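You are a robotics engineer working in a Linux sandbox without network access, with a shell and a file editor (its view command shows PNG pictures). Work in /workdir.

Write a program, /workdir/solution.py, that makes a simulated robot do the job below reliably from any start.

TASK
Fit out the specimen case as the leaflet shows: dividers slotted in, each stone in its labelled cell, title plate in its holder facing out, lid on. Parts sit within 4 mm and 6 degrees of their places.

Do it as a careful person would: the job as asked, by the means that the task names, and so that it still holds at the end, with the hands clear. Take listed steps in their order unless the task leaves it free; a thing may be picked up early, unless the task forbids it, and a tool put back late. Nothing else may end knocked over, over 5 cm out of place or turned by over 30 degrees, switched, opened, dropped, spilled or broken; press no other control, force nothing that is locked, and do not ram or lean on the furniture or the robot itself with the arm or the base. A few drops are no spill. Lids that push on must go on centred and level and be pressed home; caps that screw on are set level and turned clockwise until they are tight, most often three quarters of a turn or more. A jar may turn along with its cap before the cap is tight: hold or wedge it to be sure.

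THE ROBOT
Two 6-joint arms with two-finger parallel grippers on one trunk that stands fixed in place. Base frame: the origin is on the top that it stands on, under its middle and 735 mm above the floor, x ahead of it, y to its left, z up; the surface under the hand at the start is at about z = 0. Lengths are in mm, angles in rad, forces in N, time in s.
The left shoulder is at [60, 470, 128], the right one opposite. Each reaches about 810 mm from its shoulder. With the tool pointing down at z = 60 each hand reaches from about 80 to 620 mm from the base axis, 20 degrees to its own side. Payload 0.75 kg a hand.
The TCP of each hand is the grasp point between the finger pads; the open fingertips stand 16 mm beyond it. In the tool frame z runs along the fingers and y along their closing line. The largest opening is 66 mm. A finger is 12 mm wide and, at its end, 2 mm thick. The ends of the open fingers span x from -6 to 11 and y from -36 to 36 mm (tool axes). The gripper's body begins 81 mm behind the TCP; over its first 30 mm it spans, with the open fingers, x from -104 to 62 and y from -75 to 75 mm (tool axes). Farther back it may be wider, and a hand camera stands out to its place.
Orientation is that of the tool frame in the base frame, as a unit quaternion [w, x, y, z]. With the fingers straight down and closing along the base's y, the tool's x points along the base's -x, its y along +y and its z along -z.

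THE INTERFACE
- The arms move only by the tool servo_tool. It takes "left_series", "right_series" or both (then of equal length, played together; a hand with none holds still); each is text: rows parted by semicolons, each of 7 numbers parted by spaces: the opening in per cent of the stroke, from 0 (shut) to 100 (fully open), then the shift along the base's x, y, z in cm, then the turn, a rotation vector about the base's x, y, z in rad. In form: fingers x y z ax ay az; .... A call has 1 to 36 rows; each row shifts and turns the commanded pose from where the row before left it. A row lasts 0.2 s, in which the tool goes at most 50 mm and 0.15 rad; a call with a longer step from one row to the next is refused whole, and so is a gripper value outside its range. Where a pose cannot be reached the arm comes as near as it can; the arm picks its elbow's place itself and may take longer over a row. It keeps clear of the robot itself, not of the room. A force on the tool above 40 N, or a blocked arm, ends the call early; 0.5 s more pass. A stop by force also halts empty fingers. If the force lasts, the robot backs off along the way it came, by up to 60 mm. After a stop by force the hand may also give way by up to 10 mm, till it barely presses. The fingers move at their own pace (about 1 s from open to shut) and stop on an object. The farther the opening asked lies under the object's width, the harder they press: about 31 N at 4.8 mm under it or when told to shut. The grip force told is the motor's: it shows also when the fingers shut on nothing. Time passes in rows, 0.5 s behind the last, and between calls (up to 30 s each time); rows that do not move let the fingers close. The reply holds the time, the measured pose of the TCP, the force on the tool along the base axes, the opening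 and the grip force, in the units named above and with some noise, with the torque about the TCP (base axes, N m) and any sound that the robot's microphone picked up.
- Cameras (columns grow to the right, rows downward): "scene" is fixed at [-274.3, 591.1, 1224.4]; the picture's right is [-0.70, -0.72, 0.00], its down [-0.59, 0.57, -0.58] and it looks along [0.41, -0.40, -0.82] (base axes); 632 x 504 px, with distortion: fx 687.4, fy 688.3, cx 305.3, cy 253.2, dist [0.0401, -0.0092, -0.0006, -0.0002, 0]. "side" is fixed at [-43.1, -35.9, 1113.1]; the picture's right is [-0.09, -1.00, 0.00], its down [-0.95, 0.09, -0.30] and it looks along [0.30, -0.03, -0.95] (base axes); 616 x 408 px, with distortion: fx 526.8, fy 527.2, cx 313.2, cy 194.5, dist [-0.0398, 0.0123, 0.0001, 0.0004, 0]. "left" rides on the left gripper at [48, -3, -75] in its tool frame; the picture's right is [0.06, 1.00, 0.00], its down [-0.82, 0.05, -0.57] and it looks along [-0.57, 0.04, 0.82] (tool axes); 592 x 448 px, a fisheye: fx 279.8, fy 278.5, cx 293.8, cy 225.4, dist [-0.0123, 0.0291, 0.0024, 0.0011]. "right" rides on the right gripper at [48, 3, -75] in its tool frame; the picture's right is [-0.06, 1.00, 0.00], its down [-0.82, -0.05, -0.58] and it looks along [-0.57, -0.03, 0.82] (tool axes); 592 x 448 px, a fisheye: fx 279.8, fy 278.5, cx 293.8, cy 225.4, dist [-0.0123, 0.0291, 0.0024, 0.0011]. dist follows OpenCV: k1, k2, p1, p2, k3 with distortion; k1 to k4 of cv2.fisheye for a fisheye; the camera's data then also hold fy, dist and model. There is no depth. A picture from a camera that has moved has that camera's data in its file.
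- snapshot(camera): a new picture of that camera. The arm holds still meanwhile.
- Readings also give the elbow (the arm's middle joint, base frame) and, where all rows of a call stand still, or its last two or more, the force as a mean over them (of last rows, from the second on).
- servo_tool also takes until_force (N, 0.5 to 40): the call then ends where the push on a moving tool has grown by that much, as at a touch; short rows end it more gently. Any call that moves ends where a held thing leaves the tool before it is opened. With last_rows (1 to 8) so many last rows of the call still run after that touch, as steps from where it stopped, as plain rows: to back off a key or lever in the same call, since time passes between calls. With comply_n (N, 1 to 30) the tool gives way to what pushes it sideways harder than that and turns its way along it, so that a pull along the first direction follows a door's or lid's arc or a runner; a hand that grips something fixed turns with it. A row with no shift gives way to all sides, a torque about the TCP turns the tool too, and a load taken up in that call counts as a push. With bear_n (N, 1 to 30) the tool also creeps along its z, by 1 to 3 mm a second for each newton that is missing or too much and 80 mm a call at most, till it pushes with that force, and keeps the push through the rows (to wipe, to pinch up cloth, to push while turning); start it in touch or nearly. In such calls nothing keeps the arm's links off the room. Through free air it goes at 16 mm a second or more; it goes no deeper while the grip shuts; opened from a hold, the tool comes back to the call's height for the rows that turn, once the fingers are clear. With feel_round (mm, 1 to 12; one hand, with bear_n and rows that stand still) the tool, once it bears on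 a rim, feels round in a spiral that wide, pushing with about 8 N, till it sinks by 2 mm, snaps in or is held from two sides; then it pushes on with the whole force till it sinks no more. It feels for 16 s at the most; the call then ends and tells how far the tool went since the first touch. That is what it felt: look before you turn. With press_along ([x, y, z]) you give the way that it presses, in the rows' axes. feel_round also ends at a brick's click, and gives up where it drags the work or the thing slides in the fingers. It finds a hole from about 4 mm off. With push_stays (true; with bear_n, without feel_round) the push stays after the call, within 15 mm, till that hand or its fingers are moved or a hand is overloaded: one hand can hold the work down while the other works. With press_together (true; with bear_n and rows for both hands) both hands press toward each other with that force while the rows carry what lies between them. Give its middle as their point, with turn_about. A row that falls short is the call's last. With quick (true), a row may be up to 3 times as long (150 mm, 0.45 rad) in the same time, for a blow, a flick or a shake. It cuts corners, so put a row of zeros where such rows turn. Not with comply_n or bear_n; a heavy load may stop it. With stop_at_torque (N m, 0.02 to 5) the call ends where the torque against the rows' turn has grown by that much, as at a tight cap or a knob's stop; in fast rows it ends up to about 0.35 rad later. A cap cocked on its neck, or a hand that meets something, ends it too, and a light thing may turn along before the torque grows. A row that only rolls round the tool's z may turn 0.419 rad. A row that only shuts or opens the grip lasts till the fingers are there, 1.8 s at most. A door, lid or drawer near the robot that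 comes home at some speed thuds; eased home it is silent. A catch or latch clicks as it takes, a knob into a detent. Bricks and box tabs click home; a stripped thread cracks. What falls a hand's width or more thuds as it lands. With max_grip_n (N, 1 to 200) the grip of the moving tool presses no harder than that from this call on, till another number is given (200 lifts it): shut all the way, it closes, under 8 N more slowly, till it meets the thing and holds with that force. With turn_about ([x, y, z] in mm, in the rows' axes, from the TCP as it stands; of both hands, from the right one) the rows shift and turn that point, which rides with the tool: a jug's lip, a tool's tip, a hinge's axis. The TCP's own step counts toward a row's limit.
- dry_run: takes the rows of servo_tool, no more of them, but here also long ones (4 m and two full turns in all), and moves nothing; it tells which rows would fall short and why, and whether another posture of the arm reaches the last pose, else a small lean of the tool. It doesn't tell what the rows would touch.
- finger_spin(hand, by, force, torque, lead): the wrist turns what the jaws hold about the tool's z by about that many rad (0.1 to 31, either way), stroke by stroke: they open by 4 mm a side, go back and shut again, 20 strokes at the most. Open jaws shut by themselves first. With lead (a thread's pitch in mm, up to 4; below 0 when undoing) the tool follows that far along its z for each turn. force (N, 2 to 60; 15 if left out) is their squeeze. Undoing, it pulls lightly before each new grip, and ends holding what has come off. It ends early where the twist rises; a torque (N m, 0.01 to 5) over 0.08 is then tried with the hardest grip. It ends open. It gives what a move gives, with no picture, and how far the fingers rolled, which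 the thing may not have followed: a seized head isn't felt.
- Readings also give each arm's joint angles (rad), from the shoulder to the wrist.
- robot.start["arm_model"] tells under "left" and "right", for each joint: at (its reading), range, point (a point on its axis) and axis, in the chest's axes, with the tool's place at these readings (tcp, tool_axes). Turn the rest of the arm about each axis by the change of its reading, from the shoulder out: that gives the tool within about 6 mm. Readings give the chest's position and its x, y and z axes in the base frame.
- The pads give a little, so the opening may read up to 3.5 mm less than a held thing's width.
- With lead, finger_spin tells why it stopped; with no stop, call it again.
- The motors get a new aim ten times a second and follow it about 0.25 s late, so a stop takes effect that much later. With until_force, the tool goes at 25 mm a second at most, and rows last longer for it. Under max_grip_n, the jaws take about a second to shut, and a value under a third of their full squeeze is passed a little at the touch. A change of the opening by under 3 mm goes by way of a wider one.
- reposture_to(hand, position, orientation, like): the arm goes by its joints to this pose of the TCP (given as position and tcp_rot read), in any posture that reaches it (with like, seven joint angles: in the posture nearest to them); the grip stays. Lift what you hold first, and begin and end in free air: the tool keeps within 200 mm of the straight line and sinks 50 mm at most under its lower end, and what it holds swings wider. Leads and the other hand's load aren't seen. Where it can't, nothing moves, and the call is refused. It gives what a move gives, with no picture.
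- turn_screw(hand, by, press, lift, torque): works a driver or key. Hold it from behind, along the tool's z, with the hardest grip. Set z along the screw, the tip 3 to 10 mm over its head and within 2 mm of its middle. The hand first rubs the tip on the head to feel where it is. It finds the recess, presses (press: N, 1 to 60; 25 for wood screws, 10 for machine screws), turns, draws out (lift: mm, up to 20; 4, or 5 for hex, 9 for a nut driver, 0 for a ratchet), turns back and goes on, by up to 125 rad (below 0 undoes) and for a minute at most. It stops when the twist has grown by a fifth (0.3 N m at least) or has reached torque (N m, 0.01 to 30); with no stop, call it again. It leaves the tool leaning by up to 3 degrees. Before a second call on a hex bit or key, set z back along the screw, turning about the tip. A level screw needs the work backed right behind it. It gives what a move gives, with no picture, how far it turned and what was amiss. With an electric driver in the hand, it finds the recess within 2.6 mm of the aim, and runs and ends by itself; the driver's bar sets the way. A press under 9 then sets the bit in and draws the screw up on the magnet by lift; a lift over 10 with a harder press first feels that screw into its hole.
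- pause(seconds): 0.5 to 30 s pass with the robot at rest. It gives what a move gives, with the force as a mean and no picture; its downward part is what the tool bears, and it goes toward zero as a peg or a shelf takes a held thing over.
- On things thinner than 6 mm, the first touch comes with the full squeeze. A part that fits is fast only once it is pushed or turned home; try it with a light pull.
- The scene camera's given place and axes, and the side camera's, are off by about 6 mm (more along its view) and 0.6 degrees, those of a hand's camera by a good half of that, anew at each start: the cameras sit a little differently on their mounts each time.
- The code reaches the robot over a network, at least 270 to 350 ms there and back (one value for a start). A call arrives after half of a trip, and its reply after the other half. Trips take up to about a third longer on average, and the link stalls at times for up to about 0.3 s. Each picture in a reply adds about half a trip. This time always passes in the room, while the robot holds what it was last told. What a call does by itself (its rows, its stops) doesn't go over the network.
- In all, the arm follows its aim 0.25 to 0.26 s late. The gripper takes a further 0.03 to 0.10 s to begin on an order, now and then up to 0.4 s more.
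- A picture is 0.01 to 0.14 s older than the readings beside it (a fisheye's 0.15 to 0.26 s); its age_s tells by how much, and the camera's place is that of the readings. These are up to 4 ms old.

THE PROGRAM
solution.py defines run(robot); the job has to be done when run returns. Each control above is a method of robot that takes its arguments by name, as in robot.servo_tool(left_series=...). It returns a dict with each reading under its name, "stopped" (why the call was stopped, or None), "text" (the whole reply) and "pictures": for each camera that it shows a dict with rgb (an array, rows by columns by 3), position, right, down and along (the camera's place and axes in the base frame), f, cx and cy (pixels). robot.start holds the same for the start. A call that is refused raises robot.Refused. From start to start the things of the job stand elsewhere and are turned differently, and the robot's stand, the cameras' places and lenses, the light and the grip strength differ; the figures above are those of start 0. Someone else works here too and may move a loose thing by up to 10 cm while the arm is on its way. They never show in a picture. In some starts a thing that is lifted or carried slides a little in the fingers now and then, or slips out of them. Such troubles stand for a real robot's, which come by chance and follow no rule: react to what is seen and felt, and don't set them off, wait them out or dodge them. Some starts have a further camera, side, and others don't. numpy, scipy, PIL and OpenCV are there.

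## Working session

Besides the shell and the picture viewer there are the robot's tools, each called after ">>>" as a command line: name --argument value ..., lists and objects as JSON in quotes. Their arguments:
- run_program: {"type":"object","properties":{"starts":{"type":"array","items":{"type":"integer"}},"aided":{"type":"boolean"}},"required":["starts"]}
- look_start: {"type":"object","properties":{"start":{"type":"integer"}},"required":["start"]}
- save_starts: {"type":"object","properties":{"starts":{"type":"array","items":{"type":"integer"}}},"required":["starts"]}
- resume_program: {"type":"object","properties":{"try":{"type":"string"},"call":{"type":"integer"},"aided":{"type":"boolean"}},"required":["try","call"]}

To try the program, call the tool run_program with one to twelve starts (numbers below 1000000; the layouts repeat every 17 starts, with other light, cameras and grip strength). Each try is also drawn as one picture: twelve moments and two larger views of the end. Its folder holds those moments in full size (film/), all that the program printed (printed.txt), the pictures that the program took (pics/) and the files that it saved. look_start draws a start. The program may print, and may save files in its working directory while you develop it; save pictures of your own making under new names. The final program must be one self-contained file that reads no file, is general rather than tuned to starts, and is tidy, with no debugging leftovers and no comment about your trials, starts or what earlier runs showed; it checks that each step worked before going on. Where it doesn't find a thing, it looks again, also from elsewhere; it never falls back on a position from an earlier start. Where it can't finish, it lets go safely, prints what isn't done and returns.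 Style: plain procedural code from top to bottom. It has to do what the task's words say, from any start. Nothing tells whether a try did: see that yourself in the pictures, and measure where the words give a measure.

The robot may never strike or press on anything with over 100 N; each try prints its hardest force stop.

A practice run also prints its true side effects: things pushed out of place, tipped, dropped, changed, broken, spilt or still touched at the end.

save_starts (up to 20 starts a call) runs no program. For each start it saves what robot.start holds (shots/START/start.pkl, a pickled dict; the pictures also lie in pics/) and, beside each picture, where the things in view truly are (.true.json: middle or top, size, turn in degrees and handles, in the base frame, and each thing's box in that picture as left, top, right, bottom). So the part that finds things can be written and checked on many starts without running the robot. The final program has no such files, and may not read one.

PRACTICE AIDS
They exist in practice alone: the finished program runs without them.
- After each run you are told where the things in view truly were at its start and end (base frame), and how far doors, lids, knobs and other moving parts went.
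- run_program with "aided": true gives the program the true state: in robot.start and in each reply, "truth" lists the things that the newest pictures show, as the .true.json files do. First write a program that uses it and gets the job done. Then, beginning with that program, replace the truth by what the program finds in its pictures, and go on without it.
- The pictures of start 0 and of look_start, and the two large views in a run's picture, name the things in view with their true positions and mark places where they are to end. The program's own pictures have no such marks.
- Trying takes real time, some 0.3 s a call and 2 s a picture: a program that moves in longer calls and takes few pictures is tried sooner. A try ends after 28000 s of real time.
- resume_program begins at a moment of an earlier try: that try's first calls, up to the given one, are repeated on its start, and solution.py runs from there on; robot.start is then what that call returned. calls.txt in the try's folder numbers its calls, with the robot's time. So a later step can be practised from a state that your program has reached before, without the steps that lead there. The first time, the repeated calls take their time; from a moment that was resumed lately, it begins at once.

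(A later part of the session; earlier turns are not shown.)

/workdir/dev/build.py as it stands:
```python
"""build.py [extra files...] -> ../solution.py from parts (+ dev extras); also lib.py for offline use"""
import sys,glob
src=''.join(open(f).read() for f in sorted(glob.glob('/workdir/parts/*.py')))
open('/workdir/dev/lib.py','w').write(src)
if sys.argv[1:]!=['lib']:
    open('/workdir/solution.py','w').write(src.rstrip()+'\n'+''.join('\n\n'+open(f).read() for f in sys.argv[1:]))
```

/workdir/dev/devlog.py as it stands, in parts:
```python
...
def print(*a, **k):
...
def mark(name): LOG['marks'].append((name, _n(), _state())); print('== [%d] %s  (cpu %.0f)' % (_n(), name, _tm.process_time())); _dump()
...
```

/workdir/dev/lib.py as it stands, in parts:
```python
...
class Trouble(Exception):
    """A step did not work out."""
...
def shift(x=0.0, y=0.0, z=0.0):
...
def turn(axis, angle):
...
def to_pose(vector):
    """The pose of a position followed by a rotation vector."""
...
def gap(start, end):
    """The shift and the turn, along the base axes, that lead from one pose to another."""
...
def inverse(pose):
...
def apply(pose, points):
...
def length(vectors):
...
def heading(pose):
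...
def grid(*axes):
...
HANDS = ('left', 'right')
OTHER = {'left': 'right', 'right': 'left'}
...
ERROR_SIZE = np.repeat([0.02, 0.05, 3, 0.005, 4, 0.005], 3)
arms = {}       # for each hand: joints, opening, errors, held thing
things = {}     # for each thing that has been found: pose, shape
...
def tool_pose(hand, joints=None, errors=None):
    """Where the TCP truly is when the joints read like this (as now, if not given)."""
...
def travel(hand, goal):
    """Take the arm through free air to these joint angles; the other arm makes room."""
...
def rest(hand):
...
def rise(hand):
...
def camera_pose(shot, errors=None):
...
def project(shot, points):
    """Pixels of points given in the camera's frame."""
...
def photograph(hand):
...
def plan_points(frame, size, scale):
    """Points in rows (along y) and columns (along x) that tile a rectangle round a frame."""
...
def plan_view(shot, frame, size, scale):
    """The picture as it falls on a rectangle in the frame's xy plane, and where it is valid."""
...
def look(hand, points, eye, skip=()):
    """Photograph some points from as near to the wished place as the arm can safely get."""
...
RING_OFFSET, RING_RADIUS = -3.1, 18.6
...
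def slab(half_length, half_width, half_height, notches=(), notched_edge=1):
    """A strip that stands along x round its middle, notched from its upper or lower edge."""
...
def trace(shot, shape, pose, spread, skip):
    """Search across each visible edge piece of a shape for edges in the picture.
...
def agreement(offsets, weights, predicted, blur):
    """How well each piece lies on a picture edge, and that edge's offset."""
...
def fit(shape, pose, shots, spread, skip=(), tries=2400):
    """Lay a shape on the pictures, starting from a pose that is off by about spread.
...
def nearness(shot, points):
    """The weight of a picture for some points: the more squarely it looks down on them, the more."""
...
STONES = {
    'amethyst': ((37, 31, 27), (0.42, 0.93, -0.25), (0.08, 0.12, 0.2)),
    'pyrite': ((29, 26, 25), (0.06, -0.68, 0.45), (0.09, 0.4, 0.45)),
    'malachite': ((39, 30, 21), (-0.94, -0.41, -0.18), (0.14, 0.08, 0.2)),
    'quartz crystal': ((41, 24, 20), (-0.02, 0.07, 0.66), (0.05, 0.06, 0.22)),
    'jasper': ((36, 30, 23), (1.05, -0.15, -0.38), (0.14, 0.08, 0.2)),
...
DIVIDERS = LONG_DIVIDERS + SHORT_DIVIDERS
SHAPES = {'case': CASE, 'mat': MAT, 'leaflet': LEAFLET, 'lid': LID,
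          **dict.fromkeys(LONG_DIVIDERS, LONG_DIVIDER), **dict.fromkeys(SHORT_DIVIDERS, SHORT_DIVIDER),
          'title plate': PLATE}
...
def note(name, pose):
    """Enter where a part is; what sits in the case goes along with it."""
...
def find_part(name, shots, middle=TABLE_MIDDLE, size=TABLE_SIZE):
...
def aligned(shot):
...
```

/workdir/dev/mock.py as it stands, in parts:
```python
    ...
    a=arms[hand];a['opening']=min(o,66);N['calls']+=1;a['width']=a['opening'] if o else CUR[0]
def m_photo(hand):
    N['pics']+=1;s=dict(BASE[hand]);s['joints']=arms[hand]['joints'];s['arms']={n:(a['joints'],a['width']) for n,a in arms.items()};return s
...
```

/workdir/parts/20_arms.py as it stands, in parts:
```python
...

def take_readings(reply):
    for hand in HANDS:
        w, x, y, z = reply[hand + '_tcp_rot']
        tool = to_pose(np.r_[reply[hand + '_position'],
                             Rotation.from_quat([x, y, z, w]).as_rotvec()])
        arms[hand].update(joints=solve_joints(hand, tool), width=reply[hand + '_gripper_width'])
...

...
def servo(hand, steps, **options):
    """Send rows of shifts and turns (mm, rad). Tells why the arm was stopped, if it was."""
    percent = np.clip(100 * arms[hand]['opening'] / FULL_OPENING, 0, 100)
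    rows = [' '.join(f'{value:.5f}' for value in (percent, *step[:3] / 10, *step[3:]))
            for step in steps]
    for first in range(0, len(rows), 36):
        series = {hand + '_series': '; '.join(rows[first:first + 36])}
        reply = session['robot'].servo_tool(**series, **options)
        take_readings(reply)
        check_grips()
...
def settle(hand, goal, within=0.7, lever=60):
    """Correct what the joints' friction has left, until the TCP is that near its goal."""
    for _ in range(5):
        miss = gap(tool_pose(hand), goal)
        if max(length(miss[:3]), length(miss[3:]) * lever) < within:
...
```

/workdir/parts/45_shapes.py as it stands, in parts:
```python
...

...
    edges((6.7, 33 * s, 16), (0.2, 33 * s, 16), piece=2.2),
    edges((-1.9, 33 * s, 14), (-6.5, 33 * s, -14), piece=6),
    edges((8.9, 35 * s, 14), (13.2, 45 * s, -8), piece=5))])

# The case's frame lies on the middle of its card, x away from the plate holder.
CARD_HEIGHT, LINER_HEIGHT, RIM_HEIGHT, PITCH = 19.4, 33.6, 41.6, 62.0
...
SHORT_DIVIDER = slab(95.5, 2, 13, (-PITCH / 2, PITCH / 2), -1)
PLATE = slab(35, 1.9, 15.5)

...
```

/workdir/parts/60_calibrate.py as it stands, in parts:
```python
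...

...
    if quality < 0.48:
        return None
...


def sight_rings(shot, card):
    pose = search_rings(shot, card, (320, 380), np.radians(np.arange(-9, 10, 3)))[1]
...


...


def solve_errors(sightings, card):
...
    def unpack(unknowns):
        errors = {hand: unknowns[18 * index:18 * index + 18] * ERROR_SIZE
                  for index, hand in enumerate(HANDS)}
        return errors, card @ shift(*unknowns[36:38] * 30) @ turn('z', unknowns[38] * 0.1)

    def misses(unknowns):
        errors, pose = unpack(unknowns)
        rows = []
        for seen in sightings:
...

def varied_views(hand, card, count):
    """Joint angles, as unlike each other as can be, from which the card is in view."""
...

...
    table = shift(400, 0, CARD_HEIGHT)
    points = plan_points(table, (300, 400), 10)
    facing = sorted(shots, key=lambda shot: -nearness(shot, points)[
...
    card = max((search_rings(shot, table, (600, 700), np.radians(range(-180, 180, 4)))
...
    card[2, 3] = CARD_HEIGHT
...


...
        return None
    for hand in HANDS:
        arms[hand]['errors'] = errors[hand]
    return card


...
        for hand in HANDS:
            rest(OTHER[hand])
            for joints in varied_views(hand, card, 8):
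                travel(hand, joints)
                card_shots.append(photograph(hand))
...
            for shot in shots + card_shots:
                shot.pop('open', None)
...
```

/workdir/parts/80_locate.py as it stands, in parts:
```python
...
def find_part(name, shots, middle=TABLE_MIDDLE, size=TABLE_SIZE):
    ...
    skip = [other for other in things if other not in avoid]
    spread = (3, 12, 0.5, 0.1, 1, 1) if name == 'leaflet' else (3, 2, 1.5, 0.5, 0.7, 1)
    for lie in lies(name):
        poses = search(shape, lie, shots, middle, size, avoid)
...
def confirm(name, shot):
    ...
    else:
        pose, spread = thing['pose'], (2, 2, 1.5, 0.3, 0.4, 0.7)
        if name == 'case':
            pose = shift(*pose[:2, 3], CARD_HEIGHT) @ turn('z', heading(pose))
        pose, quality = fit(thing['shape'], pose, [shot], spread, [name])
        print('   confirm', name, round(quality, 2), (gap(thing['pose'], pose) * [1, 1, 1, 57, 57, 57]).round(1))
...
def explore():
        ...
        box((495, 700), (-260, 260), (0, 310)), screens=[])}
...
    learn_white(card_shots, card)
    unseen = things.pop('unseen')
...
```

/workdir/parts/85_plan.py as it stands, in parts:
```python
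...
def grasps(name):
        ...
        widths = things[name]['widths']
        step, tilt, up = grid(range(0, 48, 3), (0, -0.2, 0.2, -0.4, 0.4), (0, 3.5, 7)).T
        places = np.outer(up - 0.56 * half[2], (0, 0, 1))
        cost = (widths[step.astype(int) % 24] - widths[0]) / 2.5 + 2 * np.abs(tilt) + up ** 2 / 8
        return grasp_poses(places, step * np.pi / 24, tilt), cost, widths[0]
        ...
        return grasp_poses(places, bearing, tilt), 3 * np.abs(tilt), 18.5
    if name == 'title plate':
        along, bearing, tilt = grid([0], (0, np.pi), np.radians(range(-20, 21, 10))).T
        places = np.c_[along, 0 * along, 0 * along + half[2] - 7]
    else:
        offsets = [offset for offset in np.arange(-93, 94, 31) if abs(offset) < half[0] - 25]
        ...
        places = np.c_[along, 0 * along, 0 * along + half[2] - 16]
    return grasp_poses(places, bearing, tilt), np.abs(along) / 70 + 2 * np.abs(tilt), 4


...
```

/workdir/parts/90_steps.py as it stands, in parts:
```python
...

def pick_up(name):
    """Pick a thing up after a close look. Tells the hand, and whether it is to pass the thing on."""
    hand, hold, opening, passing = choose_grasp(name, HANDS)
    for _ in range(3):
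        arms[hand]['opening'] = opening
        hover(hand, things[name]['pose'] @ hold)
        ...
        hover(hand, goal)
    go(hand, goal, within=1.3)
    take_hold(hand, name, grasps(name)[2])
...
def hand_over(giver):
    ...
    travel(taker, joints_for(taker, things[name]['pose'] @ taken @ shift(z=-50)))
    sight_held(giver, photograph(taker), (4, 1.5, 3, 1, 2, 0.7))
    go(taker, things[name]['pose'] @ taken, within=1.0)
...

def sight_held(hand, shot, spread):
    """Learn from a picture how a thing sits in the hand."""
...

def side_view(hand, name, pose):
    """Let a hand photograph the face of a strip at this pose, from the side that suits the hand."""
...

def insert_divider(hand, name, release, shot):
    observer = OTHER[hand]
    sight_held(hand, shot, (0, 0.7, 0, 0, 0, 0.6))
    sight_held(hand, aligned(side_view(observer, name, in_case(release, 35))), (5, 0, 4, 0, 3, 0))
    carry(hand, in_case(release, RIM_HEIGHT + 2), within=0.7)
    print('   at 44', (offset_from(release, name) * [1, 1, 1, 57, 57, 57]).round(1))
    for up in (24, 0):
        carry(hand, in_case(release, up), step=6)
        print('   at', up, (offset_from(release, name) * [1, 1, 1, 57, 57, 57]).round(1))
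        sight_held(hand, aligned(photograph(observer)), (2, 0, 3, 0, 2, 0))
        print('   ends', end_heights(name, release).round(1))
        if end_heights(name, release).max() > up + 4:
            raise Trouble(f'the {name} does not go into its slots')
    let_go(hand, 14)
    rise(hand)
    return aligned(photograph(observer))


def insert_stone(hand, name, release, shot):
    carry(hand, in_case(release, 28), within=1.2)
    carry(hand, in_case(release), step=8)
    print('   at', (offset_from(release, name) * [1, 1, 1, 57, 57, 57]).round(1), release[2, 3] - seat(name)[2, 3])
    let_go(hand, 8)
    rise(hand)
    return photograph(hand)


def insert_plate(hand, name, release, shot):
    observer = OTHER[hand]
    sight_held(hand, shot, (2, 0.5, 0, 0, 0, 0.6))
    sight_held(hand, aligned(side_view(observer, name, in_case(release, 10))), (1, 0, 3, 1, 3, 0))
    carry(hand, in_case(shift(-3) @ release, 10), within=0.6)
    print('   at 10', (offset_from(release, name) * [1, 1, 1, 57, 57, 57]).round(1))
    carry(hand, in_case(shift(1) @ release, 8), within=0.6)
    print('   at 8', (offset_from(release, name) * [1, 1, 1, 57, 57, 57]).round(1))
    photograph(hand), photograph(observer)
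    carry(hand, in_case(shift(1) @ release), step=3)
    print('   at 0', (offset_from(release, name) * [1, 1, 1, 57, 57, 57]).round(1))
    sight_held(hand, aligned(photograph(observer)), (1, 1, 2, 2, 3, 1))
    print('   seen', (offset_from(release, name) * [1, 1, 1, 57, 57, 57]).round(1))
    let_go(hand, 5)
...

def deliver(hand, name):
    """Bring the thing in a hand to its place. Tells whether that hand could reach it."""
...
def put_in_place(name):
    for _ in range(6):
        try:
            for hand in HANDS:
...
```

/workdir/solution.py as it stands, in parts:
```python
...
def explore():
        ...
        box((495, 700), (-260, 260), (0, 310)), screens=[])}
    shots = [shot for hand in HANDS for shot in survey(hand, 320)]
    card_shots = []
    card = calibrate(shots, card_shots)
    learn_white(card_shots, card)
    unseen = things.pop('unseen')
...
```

```bash
cd /workdir/dev; python - <<'E'
p='../parts/60_calibrate.py';s=open(p).read()
a=s.index('def sight_rings');b=s.index('def varied_views')
s=s[:a]+'''def sighting(shot, shape, pose, spread):
    """A shape's pose before the camera, and the weights that go with that measurement; or None."""
    pose, quality = fit(shape, pose, [shot], spread, skip=things)
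    if quality < 0.48:
        return None
    found = trace(shot, shape, pose, np.full(6, 1e-4), things)
    good = agreement(found['offsets'], found['weights'], np.zeros(len(found['rates'])), 0.6)[0] > 0.4
    view = inverse(camera_pose(shot)) @ pose
    points = apply(view, found['points'][good])
    moved = np.array([project(shot, apply(to_pose(nudge), points)) for nudge in np.eye(6) * 1e-4])
    rates = ((moved - project(shot, points)) * found['normal'][good]).sum(axis=2) * 1e4
    unsteady = np.repeat([0.25, 0.0008], 3) * (0.3 if shape is FINGERS else 1)
    variance = 0.2 * inverse(rates @ rates.T + 1e-6 * np.eye(6)) + np.diag(unsteady ** 2)
    return {'shot': shot, 'shape': shape, 'view': view,
            'weights': np.linalg.cholesky(inverse(variance)).T}


def sight_rings(shot, card):
    pose = search_rings(shot, card, (320, 380), np.radians(np.arange(-9, 10, 3)))[1]
    return sighting(shot, RINGS, pose, (3, 3, 5, 3, 3, 1.5))


def sight_fingers(shots):
    """The open fingers, which stay put in one hand's pictures, tell how its camera is mounted."""
    blend = np.uint8(np.percentile([shot['rgb'] for shot in shots], 70, axis=0))
    shot = shots[0] | {'rgb': blend, 'open': np.ones(blend.shape[:2], np.uint8)}
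    return sighting(shot, FINGERS, tool_pose(shot['hand'], shot['joints']), (3, 3, 4, 0.3, 0.3, 0.3))


def solve_errors(sightings, card):
    """The arms' errors and the card's pose that explain the sightings, and those which fit."""
    def unpack(unknowns):
        errors = {hand: unknowns[18 * index:18 * index + 18] * ERROR_SIZE
                  for index, hand in enumerate(HANDS)}
        return errors, card @ shift(*unknowns[36:38] * 30) @ turn('z', unknowns[38] * 0.1)

    def misses(unknowns):
        errors, pose = unpack(unknowns)
        rows = []
        for seen in sightings:
            shot, own = seen['shot'], errors[seen['shot']['hand']]
            place = pose if seen['shape'] is RINGS else tool_pose(shot['hand'], shot['joints'], own)
            miss = inverse(seen['view'] @ inverse(place) @ camera_pose(shot, own))
            rows.append(seen['weights'] @ np.r_[miss[:3, 3], cv2.Rodrigues(miss[:3, :3])[0][:, 0]])
        return np.array(rows)

    def softened(unknowns, scale):
        rows = misses(unknowns)
        size = length(rows)[:, None] / scale + 1e-6
        return np.r_[(rows * np.sqrt(np.log1p(size ** 2)) / size).ravel(), unknowns]

    unknowns = np.zeros(39)
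    for scale in (100, 20, 5):
        unknowns = least_squares(softened, unknowns, args=[scale], max_nfev=6).x
    fits = (length(misses(unknowns)) < 6) & (np.abs(unknowns[:36]).max() < 5)
    return *unpack(unknowns), list(itertools.compress(sightings, fits))


'''+s[b:]
a=s.index('def calibrate')
s=s[:a]+'''def find_card(shots):
    """The card's rough pose, and the pictures that look down on its part of the table."""
    table = shift(400, 0, CARD_HEIGHT)
    points = plan_points(table, (300, 400), 10)
    facing = sorted(shots, key=lambda shot: -nearness(shot, points)[
        plan_view(shot, table, (300, 400), 10)[1]].sum())[:4]
    card = max((search_rings(shot, table, (600, 700), np.radians(range(-180, 180, 4)))
                for shot in facing), key=lambda found: found[0])[1]
    card[2, 3] = CARD_HEIGHT
    return card, facing


def learn_errors(shots, card):
    """Learn the arms' errors from pictures of the card. Gives the card's pose, if all adds up."""
    sightings = [sight_rings(shot, card) for shot in shots]
    sightings += [sight_fingers([shot for shot in shots if shot['hand'] == hand]) for hand in HANDS]
    sightings = list(filter(None, sightings))
    errors, card, fitting = solve_errors(sightings, card)
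    kinds = [(seen['shot']['hand'], seen['shape'] is RINGS) for seen in fitting]
    print('   calibration', len(sightings), [kinds.count((hand, rings)) for hand in HANDS for rings in (True, False)])
    if len(sightings) - len(fitting) > 2 or any(
            kinds.count((hand, True)) < 5 or (hand, False) not in kinds for hand in HANDS):
        return None
    for hand in HANDS:
        arms[hand]['errors'] = errors[hand]
    return card


def calibrate():
    """Look over the table and view the card from all sides. Gives both sets of pictures, and the card."""
    for height in (320, 300, 340):
        shots = [shot for hand in HANDS for shot in survey(hand, height)]
        card, card_shots = find_card(shots)
        for hand in HANDS:
            rest(OTHER[hand])
            for joints in varied_views(hand, card, 8):
                travel(hand, joints)
                card_shots.append(photograph(hand))
        if (card := learn_errors(card_shots, card)) is not None:
            for shot in shots + card_shots:
                shot.pop('open', None)
            return shots, card_shots[4:], card
    raise Trouble('the rings on the card of the case were not seen well enough')
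'''
open(p,'w').write(s)
p='../parts/80_locate.py';s=open(p).read()
s=s.replace('''    shots = [shot for hand in HANDS for shot in survey(hand, 320)]
    card_shots = []
    card = calibrate(shots, card_shots)
''','''    shots, card_shots, card = calibrate()
''')
open(p,'w').write(s)
p='../parts/45_shapes.py';s=open(p).read()
s=s.replace('''# The case's frame lies''','''# The outline of the open fingers as a hand's camera sees it, in the tool frame.
FINGERS = make_shape([(0, 0, -200, 1, 1, 1)], *[line for s in (-1, 1) for line in (
    edges((6.7, 33 * s, 16), (0.2, 33 * s, 16), piece=2.2),
    edges((-1.9, 33 * s, 14), (-6.5, 33 * s, -14), piece=6),
    edges((8.9, 35 * s, 14), (13.2, 45 * s, -8), piece=5))])

# The case's frame lies''')
open(p,'w').write(s)
E
python build.py lib; cat > g6.py <<'E'
from rl import *
import sys
res={}
for d in runs(11)+runs(7):
    L=load(d);ns=16 if '007' in d else 20;restore(L['shots'][0][1]);things.clear()
    S=[getshot(L,i) for i in range(ns+16)];t=time.time()
    card,f=find_card(S[:ns]);card=learn_errors(f+S[ns:],card)
    print(d[-11:],None if card is None else vec(card),round(time.time()-t,1),*[np.abs(arms[h]['errors']/ERROR_SIZE).max().round(1) for h in HANDS]);res[d]=(card,{h:arms[h]['errors'] for h in HANDS})
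pickle.dump(res,open('recal.pkl','wb'))
E
OMP_NUM_THREADS=1 python g6.py
```

```text
   calibration 21 [9, 1, 10, 1]
/011_start3 [ 404.98 -115.14   19.4     0.      0.     86.49] 4.8 0.9 1.7
   calibration 22 [10, 1, 9, 1]
/011_start9 [399.27  46.32  19.4    0.     0.    -0.47] 4.8 1.7 1.6
   calibration 22 [10, 1, 10, 1]
011_start10 [397.83  47.91  19.4    0.     0.    -0.1 ] 4.8 1.7 2.0
   calibration 22 [10, 1, 10, 1]
/007_start0 [400.16  -2.31  19.4    0.     0.    -0.32] 4.8 1.3 1.7
   calibration 22 [10, 1, 10, 1]
/007_start1 [395.62  50.55  19.4    0.     0.     0.1 ] 4.9 1.5 1.1
   calibration 22 [10, 1, 10, 1]
/007_start2 [400.07  48.52  19.4    0.     0.    -0.04] 4.7 1.4 1.4
   calibration 21 [9, 1, 10, 1]
/007_start3 [ 405.46 -114.79   19.4     0.      0.     86.46] 4.7 1.1 1.7
   calibration 22 [10, 1, 10, 1]
/007_start4 [397.83  48.98  19.4    0.     0.    -0.46] 4.8 1.0 3.2
   calibration 22 [10, 1, 10, 1]
/007_start5 [398.21  50.12  19.4    0.     0.    -0.05] 4.8 1.4 2.8
   calibration 22 [11, 1, 9, 1]
/007_start6 [347.95  89.89  19.4    0.     0.    85.46] 4.7 0.9 1.2
   calibration 22 [10, 1, 9, 1]
/007_start7 [395.43  53.15  19.4    0.     0.     0.26] 4.9 1.2 1.3
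   calibration 22 [10, 1, 10, 1]
/007_start8 [391.93 -47.8   19.4    0.     0.     0.1 ] 4.9 1.4 1.3
```

View /workdir/start0/pics/000_side.png

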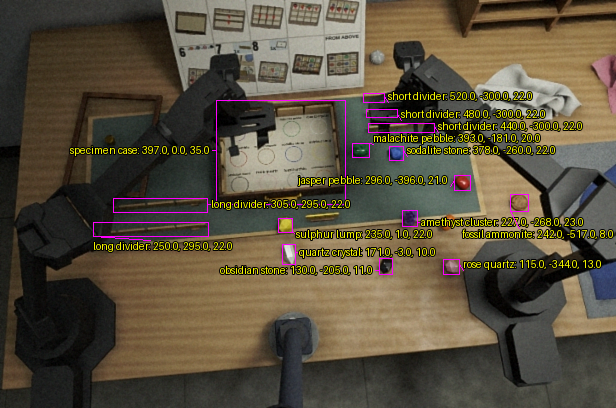

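```bash
cd /workdir/dev; cat > g7.py <<'E'
"""re-find parts with new calibration; per-edge offsets of strips"""
from rl import *
import re
R=pickle.load(open('recal.pkl','rb'))
for d in runs(11):
    L=load(d);at(L,'explored');things.clear()
    for h in HANDS: arms[h]['errors']=R[d][1][h]
    S=[getshot(L,i) for i in range(20)];note('case',R[d][0]@shift(-RING_OFFSET));find_part('mat',S);find(['lid',*DIVIDERS,'title plate'],S)
    T=copy.deepcopy(things)
    for l in open(d+'/diag.txt'):
        m=re.match(r' *(\d+) +confirm (.*divider|title plate|lid) ',l)
        if m:
            i=shot_at(L,int(m[1]));restore(L['shots'][i][1]);s=getshot(L,i)
            for h in HANDS: arms[h]['errors']=R[d][1][h]
            sh=SHAPES[m[2]];pose,q=fit(sh,things[m[2]]['pose'],[s],(3,3,3,.3,.4,.7),things);print('  close',m[2],round(q,2),vec(pose))
E
OMP_NUM_THREADS=1 python g7.py
```

```text
   find mat 0.7 [383. -50.   9.] 0
   find lid 0.83 [436. 245.  17.] 0
   find first long divider 0.78 [307. 244.  21.] -90
   find second long divider 0.76 [252. 244.  20.] -90
   find first short divider 0.82 [ 483. -350.   21.] -90
   find second short divider 0.72 [ 443. -350.   22.] 90
   find third short divider 0.69 [ 523. -350.   21.] 90
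   find title plate 0.75 [ 248. -131.   25.] -90
  close first long divider 0.88 [306.42 243.55  25.59  -0.76   0.94 -89.73]
  close second long divider 0.8 [251.64 242.1   29.56  -0.53   0.34 -89.81]
  close first short divider 0.86 [ 483.79 -352.87   25.04    0.31   -0.32  -89.82]
  close second short divider 0.82 [ 443.78 -348.88   29.15    0.01    0.4   -89.87]
  close third short divider 0.86 [ 523.26 -349.17   26.08    0.13   -0.13   90.12]
   find mat 0.72 [382.  47.   9.] 0
   find lid 0.84 [438. 341.  17.] 0
   find first long divider 0.85 [254. 343.  22.] -90
   find second long divider 0.8 [309. 342.  22.] -90
   find first short divider 0.78 [ 481. -255.   19.] -91
   find second short divider 0.76 [ 440. -258.   20.] 90
   find third short divider 0.72 [ 521. -254.   20.] 89
   find title plate 0.73 [246. -33.  25.] -91
  close first long divider 0.91 [253.63 343.47  23.07  -0.55   0.38 -90.52]
  close second long divider 0.93 [308.83 342.88  22.99  -0.49   0.21 -90.57]
  close first short divider 0.83 [ 480.47 -253.08   24.02    0.62   -1.12  -90.87]
  close second short divider 0.73 [ 440.43 -259.69   25.17   -1.31   -1.87   89.38]
  close third short divider 0.9 [ 520.65 -257.71   25.47   -0.88   -1.53   89.55]
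   find mat 0.76 [380.  48.   9.] 0
   find lid 0.81 [437. 342.  18.] 0
   find first long divider 0.76 [252. 343.  22.] -90
   find second long divider 0.75 [306. 343.  23.] -90
   find first short divider 0.78 [ 481. -252.   20.] -90
   find second short divider 0.77 [ 441. -252.   22.] -90
   find third short divider 0.7 [ 521. -252.   21.] 90
   find title plate 0.71 [245. -32.  24.] -90
  close first long divider 0.83 [251.07 341.58  27.76  -1.31   0.87 -90.15]
  close second long divider 0.86 [306.35 338.99  26.61  -0.26  -0.54 -90.16]
  close first short divider 0.85 [ 480.5  -250.96   24.91   -0.35   -0.86   89.8 ]
  close second short divider 0.83 [ 440.57 -253.97   23.1     0.48    0.44  -90.16]
  close third short divider 0.84 [ 520.5  -250.49   24.16   -0.35   -0.39   89.88]
  close title plate 0.74 [245.7  -31.83  24.37   0.02   0.04 -89.87]
  close lid 0.78 [436.47 343.74  17.87  -0.43  -0.15  -0.23]
```

```bash
cd /workdir/dev; cat > p2.py <<'E'
from rl import *
from m1 import tile,FRONT,TOP
L=load(rundir(11,10));R=pickle.load(open('recal.pkl','rb'))[L['dir']];ims=[]
for c in (596,608,610,613):
    i=shot_at(L,c);restore(L['shots'][i][1]);s=getshot(L,i);s=aligned(s)
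    ims.append(tile(s,things['case']['pose']@shift(-106,0,30)@FRONT,110,90,s=.2,lab=c))
u.save('a',u.grid(ims,2))
for c in range(600,613):
    n,k,r=L['calls'][c-1]
    if n=='servo_tool': print(c,r['left_position'],r['left_wrist_force'],r['left_gripper_width'],[l for l in r['text'].splitlines() if 'sound' in l or 'hear' in l])
E
python p2.py
```

```text
   aligned 0.83 [ 1.7  0.3 -0.8 -0.2 -0.  -0. ]
   aligned 0.86 [ 1.9  0.2 -1.7 -0.4 -0.1 -0. ]
   aligned 0.87 [ 1.1 -0.  -1.1 -0.4  0.   0. ]
   aligned 0.83 [ 1.4  0.6 -0.8 -0.2 -0.   0. ]
600 [286.4, 51.0, 80.0] [4.8, -8.0, -1.6] 2.0 []
601 [286.0, 51.8, 80.1] [1.1, -1.9, -2.3] 2.0 []
602 [286.4, 50.6, 80.5] [0.9, -3.7, -1.6] 2.0 []
603 [289.7, 51.4, 80.7] [-3.9, 7.8, -2.3] 2.0 []
604 [290.9, 51.1, 81.6] [-4.1, 5.2, -1.0] 2.0 []
605 [291.0, 52.0, 80.9] [-5.3, 10.0, -1.2] 2.0 []
606 [291.4, 51.9, 79.1] [-4.4, 8.0, -1.1] 2.0 []
609 [291.6, 49.9, 75.8] [-3.1, 4.5, 2.2] 2.0 []
611 [290.4, 49.4, 75.7] [-3.1, 1.8, 2.5] 7.7 []
612 [290.9, 49.4, 100.2] [4.0, -6.9, 0.3] 8.0 []
```

View /workdir/v/a.png

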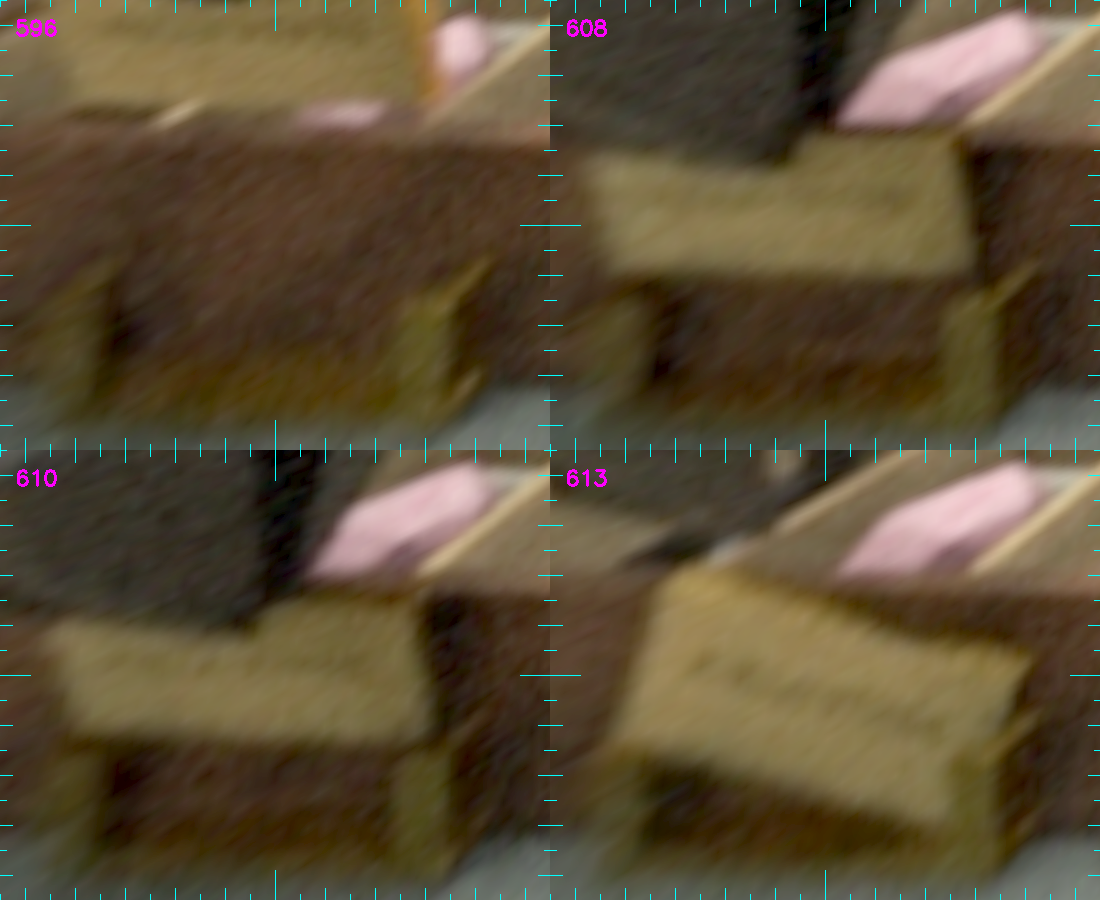

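```bash
cd /workdir/dev; cat > p3.py <<'E'
from rl import *
L=load(rundir(11,10));R=pickle.load(open('recal.pkl','rb'))[L['dir']];ims=[]
def st(c):
    i=shot_at(L,c);restore(L['shots'][i][1]);return getshot(L,i)
s=st(589)
for h in HANDS: arms[h]['errors']=R[1][h]
P=slab(35,1.5,15.5)
pose,q=fit(P,shift(245,-32,24.5)@turn('z',-np.pi/2),[s],(2,2,0,0,0,.7),things);print(q,vec(pose))
def crop(s,items,c,k=6,w=70,h=150):
    im=draw(s,items,k,.7);p=np.int32(project(s,apply(inverse(camera_pose(s)),c))*k);return im[max(p[1]-h*k//2,0):p[1]+h*k//2,p[0]-w*k//2:p[0]+w*k//2]
ims+=[crop(s,[],pose[:3,3],w=50),crop(s,[(P,pose,(255,0,0))],pose[:3,3],w=50)]
readings(L,591);ih=inverse(tool_pose('left'))@pose;ih[1,3]=0;print(vec(ih))
for c in (594,607):
    s=st(c)
    for h in HANDS: arms[h]['errors']=R[1][h]
    pose=tool_pose('left')@ih;c0=apply(tool_pose('left'),(25,0,20))
    ims+=[crop(s,[],c0,w=50),crop(s,[(P,pose,(255,0,0))],c0,w=50)]
u.save('a',u.grid(ims,6))
E
python p3.py
```

```text
0.7435668298435462 [245.23 -31.79  24.5    0.    -0.   -89.85]
[   2.73    0.     25.17   -0.48 -179.98   -0.09]
```

View /workdir/v/a.png

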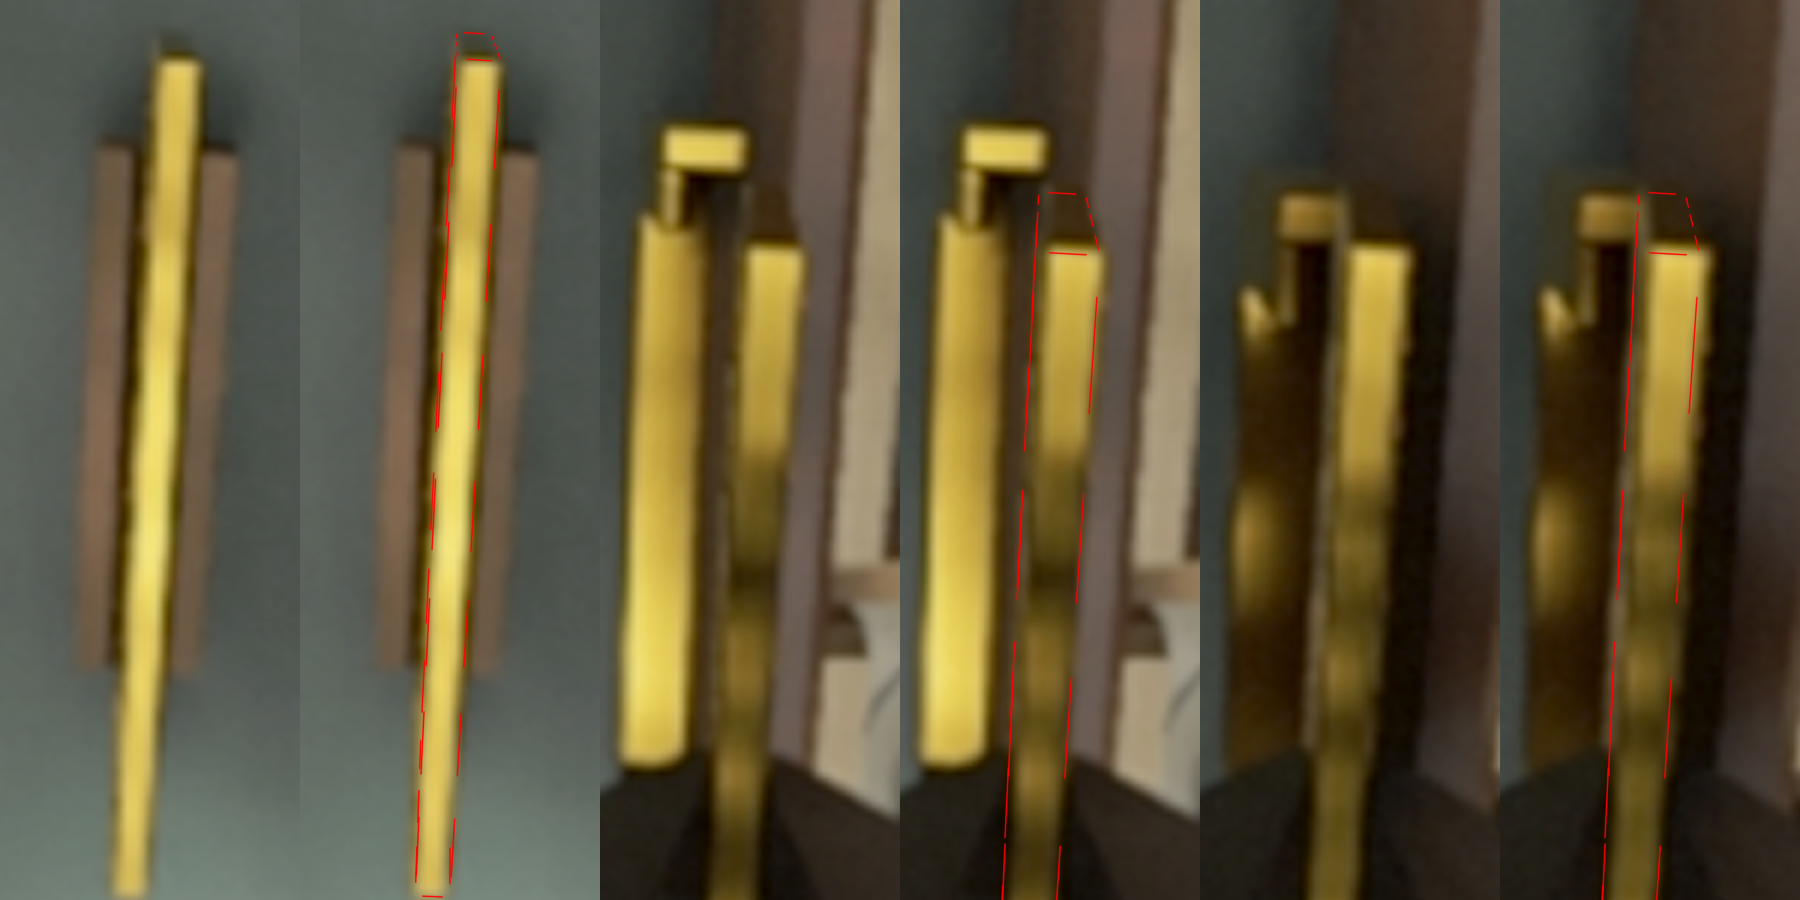

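```bash
cd /workdir/dev
python - <<'E'
def sub(p,*pairs):
    p='../parts/'+p;s=open(p).read()
    for a,b in pairs:
        assert s.count(a)==1,(p,a,s.count(a));s=s.replace(a,b)
    open(p,'w').write(s)
sub('20_arms.py',
('''    percent = np.clip(100 * arms[hand]['opening'] / FULL_OPENING, 0, 100)
    rows = [' '.join(f'{value:.5f}' for value in (percent, *step[:3] / 10, *step[3:]))
            for step in steps]
''','''    percent = np.clip(100 * arms[hand]['opening'] / FULL_OPENING, 0, 100)
    rows = []
    for step in steps:
        parts = 1 + int(max(length(step[:3]) / 49, length(step[3:]) / 0.148))
        values = percent, *step[:3] / 10 / parts, *step[3:] / parts
        rows += [' '.join(f'{value:.5f}' for value in values)] * parts
'''),
('''        take_readings(reply)
        check_grips()
''','''        take_readings(reply)
        if reply['stopped'] or len(steps) > 4:
            arms[hand]['aimed'] = arms[hand]['joints']
        check_grips()
'''),
("    for _ in range(5):\n        miss = gap(tool_pose(hand), goal)","    for _ in range(3):\n        miss = gap(tool_pose(hand), goal)"))
sub('45_shapes.py',('PLATE = slab(35, 1.9, 15.5)','PLATE = slab(35, 1.5, 15.5)'))
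sub('80_locate.py',
("""    spread = (3, 12, 0.5, 0.1, 1, 1) if name == 'leaflet' else (3, 2, 1.5, 0.5, 0.7, 1)
""","""    spread = (3, 12, 0.5, 0.1, 1, 1) if name == 'leaflet' else (3, 2, 0.3, 0.1, 0.1, 1)
"""),
("""        pose, spread = thing['pose'], (2, 2, 1.5, 0.3, 0.4, 0.7)
        if name == 'case':
            pose = shift(*pose[:2, 3], CARD_HEIGHT) @ turn('z', heading(pose))
""","""        pose, spread = thing['pose'], (2, 2, 0, 0, 0, 0.7)
        if name == 'case':
            pose = shift(*pose[:2, 3], CARD_HEIGHT) @ turn('z', heading(pose))
            spread = 2, 2, 1, 0.2, 0.2, 0.7
"""))
sub('85_plan.py',
("(0, 3.5, 7)).T","(0, 3, 6)).T"),("up ** 2 / 8","up ** 2 / 5"),
("""    return grasp_poses(places, bearing, tilt), np.abs(along) / 70 + 2 * np.abs(tilt), 4
""","""    return grasp_poses(places, bearing, tilt), np.abs(along) / 70 + 2 * np.abs(tilt), 2 * half[1]
"""))
p='../parts/90_steps.py';s=open(p).read()
s=s.replace("go(hand, goal, within=1.3)","go(hand, goal, within=1.6)").replace("sight_held(giver, photograph(taker),","sight_held(giver, [photograph(taker)],")
s=s.replace('''def pick_up(name):''','''def face_plate():
    """Look at the title plate's nearer side, to learn which of its sides bears the title."""
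    pose = things['title plate']['pose']
    if pose[:3, 1] @ pose[:3, 3] < 0:
        pose = things['title plate']['pose'] = pose @ HALF_TURN
    shot = front_view(pose)
    confirm('title plate', shot)
    if not shows_title(shot):
        things['title plate']['pose'] = things['title plate']['pose'] @ HALF_TURN


def front_view(pose):
    """Photograph the side of the title plate that is to face out, when the plate has this pose."""
    points = apply(pose, grid((-35, 0, 35), [-2], (-8, 15)))
    eye = apply(pose, (0, -95, 105))
    return look(nearest_hand(eye), points, eye, ['title plate'])


def shows_title(shot):
    face = things['title plate']['pose'] @ shift(y=-1.5) @ turn('x', np.pi / 2)
    image = np.log(plan_view(shot, face, (56, 20), 0.5)[0].sum(axis=2) + 20)
    ink = cv2.morphologyEx(cv2.GaussianBlur(image, (0, 0), 1), cv2.MORPH_BLACKHAT, np.ones((17, 17)))
    print('   title', ink.mean(axis=1)[::3].round(2))
    return True


def pick_up(name):''')
s=s.replace('''    hand, hold, opening, passing = choose_grasp(name, HANDS)
''','''    if name == 'title plate':
        face_plate()
    hand, hold, opening, passing = choose_grasp(name, HANDS)
''')
a=s.index('def sight_held');b=s.index('def side_view')
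s=s[:a]+'''def sight_held(hand, shots, spread):
    """Learn from pictures how a thing sits in the hand."""
    arm = arms[hand]
    thing = things[arm['held']]
    pose, quality = fit(thing['shape'], thing['pose'], shots, spread, [arm['held']])
    print('   held by', hand, 'seen by', [shot['hand'] for shot in shots], round(quality, 2), (gap(np.eye(4), inverse(thing['pose']) @ pose) * [1, 1, 1, 57, 57, 57]).round(1))
    if quality < 0.4:
        raise Trouble(f'the {arm["held"]} is not seen well in the hand')
    thing['pose'], arm['in_hand'] = pose, inverse(tool_pose(hand)) @ pose


def jiggle(hand, pose, swing):
    """Lower the thing in a hand to a pose, circling along its x and y so that it finds its way in."""
    goal = pose @ inverse(arms[hand]['in_hand'])
    way = gap(goal, tool_pose(hand))[:3]
    left = np.linspace(1, 0, 3 + 6 * max(2, round(length(way) / 8)))[1:]
    angles = np.arange(len(left)) * np.pi / 3
    sway = (np.c_[np.sin(angles), -np.cos(angles)] * swing) @ pose[:3, :2].T
    sway[-2:] = 0
    tools = np.array([shift(*offset) @ goal for offset in np.outer(left, way) + sway])
    if follow(hand, joints_for(hand, tools)):
        raise Trouble(f'the {hand} hand met something on its way')


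'''+s[b:]
a=s.index('def insert_divider');b=s.index('def deliver')
s=s[:a]+'''def insert_divider(hand, name, release, shot):
    observer = OTHER[hand]
    side = aligned(side_view(observer, name, in_case(release, 35)))
    sight_held(hand, [shot, side], (4, 0.6, 3, 0.3, 3, 0.5))
    carry(hand, in_case(release, RIM_HEIGHT + 2), within=1.0)
    print('   at 44', (offset_from(release, name) * [1, 1, 1, 57, 57, 57]).round(1))
    for up, limit, swing in ((20, 30, 1.2), (-2, 3.5, 0.8)):
        jiggle(hand, in_case(release, up), (swing, swing))
        print('   at', up, (offset_from(release, name) * [1, 1, 1, 57, 57, 57]).round(1))
        sight_held(hand, [aligned(photograph(observer))], (2, 0, 3, 0, 2.5, 0))
        print('   ends', end_heights(name, release).round(1))
        if end_heights(name, release).max() > limit:
            raise Trouble(f'the {name} does not go into its slots')
    let_go(hand, 14)
    rise(hand)
    return aligned(photograph(observer))


def insert_stone(hand, name, release, shot):
    carry(hand, in_case(release, 28), within=1.6)
    carry(hand, in_case(release), step=8)
    print('   at', (offset_from(release, name) * [1, 1, 1, 57, 57, 57]).round(1), release[2, 3] - seat(name)[2, 3])
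    let_go(hand, 8)
    rise(hand)
    return aligned(photograph(hand))


def insert_plate(hand, name, release, shot):
    observer = OTHER[hand]
    side = aligned(side_view(observer, name, in_case(release, 10)))
    sight_held(hand, [shot, side], (2, 0.4, 2, 0.5, 2.5, 0.5))
    carry(hand, in_case(shift(-3) @ release, 10), within=1.5)
    confirm('case', photograph(hand))
    carry(hand, in_case(shift(1) @ release, 8), within=0.8)
    print('   at 8', (offset_from(release, name) * [1, 1, 1, 57, 57, 57]).round(1))
    jiggle(hand, in_case(shift(1) @ release, -1), (1.3, 0))
    print('   at -1', (offset_from(release, name) * [1, 1, 1, 57, 57, 57]).round(1))
    sight_held(hand, [aligned(photograph(hand)), aligned(photograph(observer))], (1, 0.7, 1.5, 1.5, 3, 0.7))
    print('   ends', end_heights(name, release).round(1), (offset_from(release, name) * [1, 1, 1, 57, 57, 57]).round(1))
    if end_heights(name, release).max() > 3:
        go(hand, shift(z=12) @ tool_pose(hand), step=4)
        raise Trouble(f'the {name} does not go into its holder')
    let_go(hand, 5)
    go(hand, shift(z=20) @ tool_pose(hand) @ shift(z=-10))
    rise(hand)
    return aligned(front_view(in_case(seat(name))))


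def insert_lid(hand, name, release, shot):
    sight_held(hand, [shot], (1.5, 1.5, 1.5, 1.5, 1.5, 1.5))
    carry(hand, in_case(release, 11), within=0.9)
    print('   at 11', (offset_from(release, name) * [1, 1, 1, 57, 57, 57]).round(1))
    jiggle(hand, in_case(release, -3), (0.8, 0.8))
    print('   at -3', (offset_from(release, name) * [1, 1, 1, 57, 57, 57]).round(1))
    let_go(hand, 20)
    go(hand, shift(z=50) @ tool_pose(hand))
    return aligned(photograph(hand))


def check_seat(name, shot):
    """See whether a thing that was let go sits in its place."""
    thing = things[name]
    if name in STONES:
        thing['seat'] = seat(name)
    else:
        place = min((seat(name), seat(name) @ HALF_TURN), key=lambda pose: length(offset_from(pose, name)[3:]))
        thing['pose'], quality = fit(thing['shape'], in_case(place), [shot], (1, 1, 3, 1, 1.5, 0.5), [name])
        print('   seat', round(quality, 2), (offset_from(place, name) * [1, 1, 1, 57, 57, 57]).round(1))
        if name == 'title plate':
            shows_title(shot)
        thing['seat'] = place
    thing['pose'] = in_case(thing['seat'])


'''+s[b:]
s=s.replace("    for _ in range(6):\n        try:","    for _ in range(8):\n        try:")
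open(p,'w').write(s)
E
cat > x3.py <<'E'
def run(robot):
    begin(robot)
    explore(); mark('explored')
    for name in JOBS:
        ok = put_in_place(name); mark(name)
        if not ok:
            print('NOT DONE', name)
            if not free_hands() == list(HANDS): break
    for hand in HANDS: rest(hand)
E
python build.py x3.py devlog.py; sed -i "s/^def m_photo(hand):/lib.shows_title=lambda s:True\ndef m_photo(hand):/" mock.py; OMP_NUM_THREADS=1 python mock.py 0 3 6 2>&1 | tail -30
```

```text
/workdir/runs/007_start0
[8, 8]
   {'calls': 197, 'rows': 2306, 'pics': 75} 21
/workdir/runs/007_start3
[8, 8]
   {'calls': 192, 'rows': 2141, 'pics': 77} 31
/workdir/runs/007_start6
[8, 8]
   {'calls': 207, 'rows': 2351, 'pics': 76} 23
```

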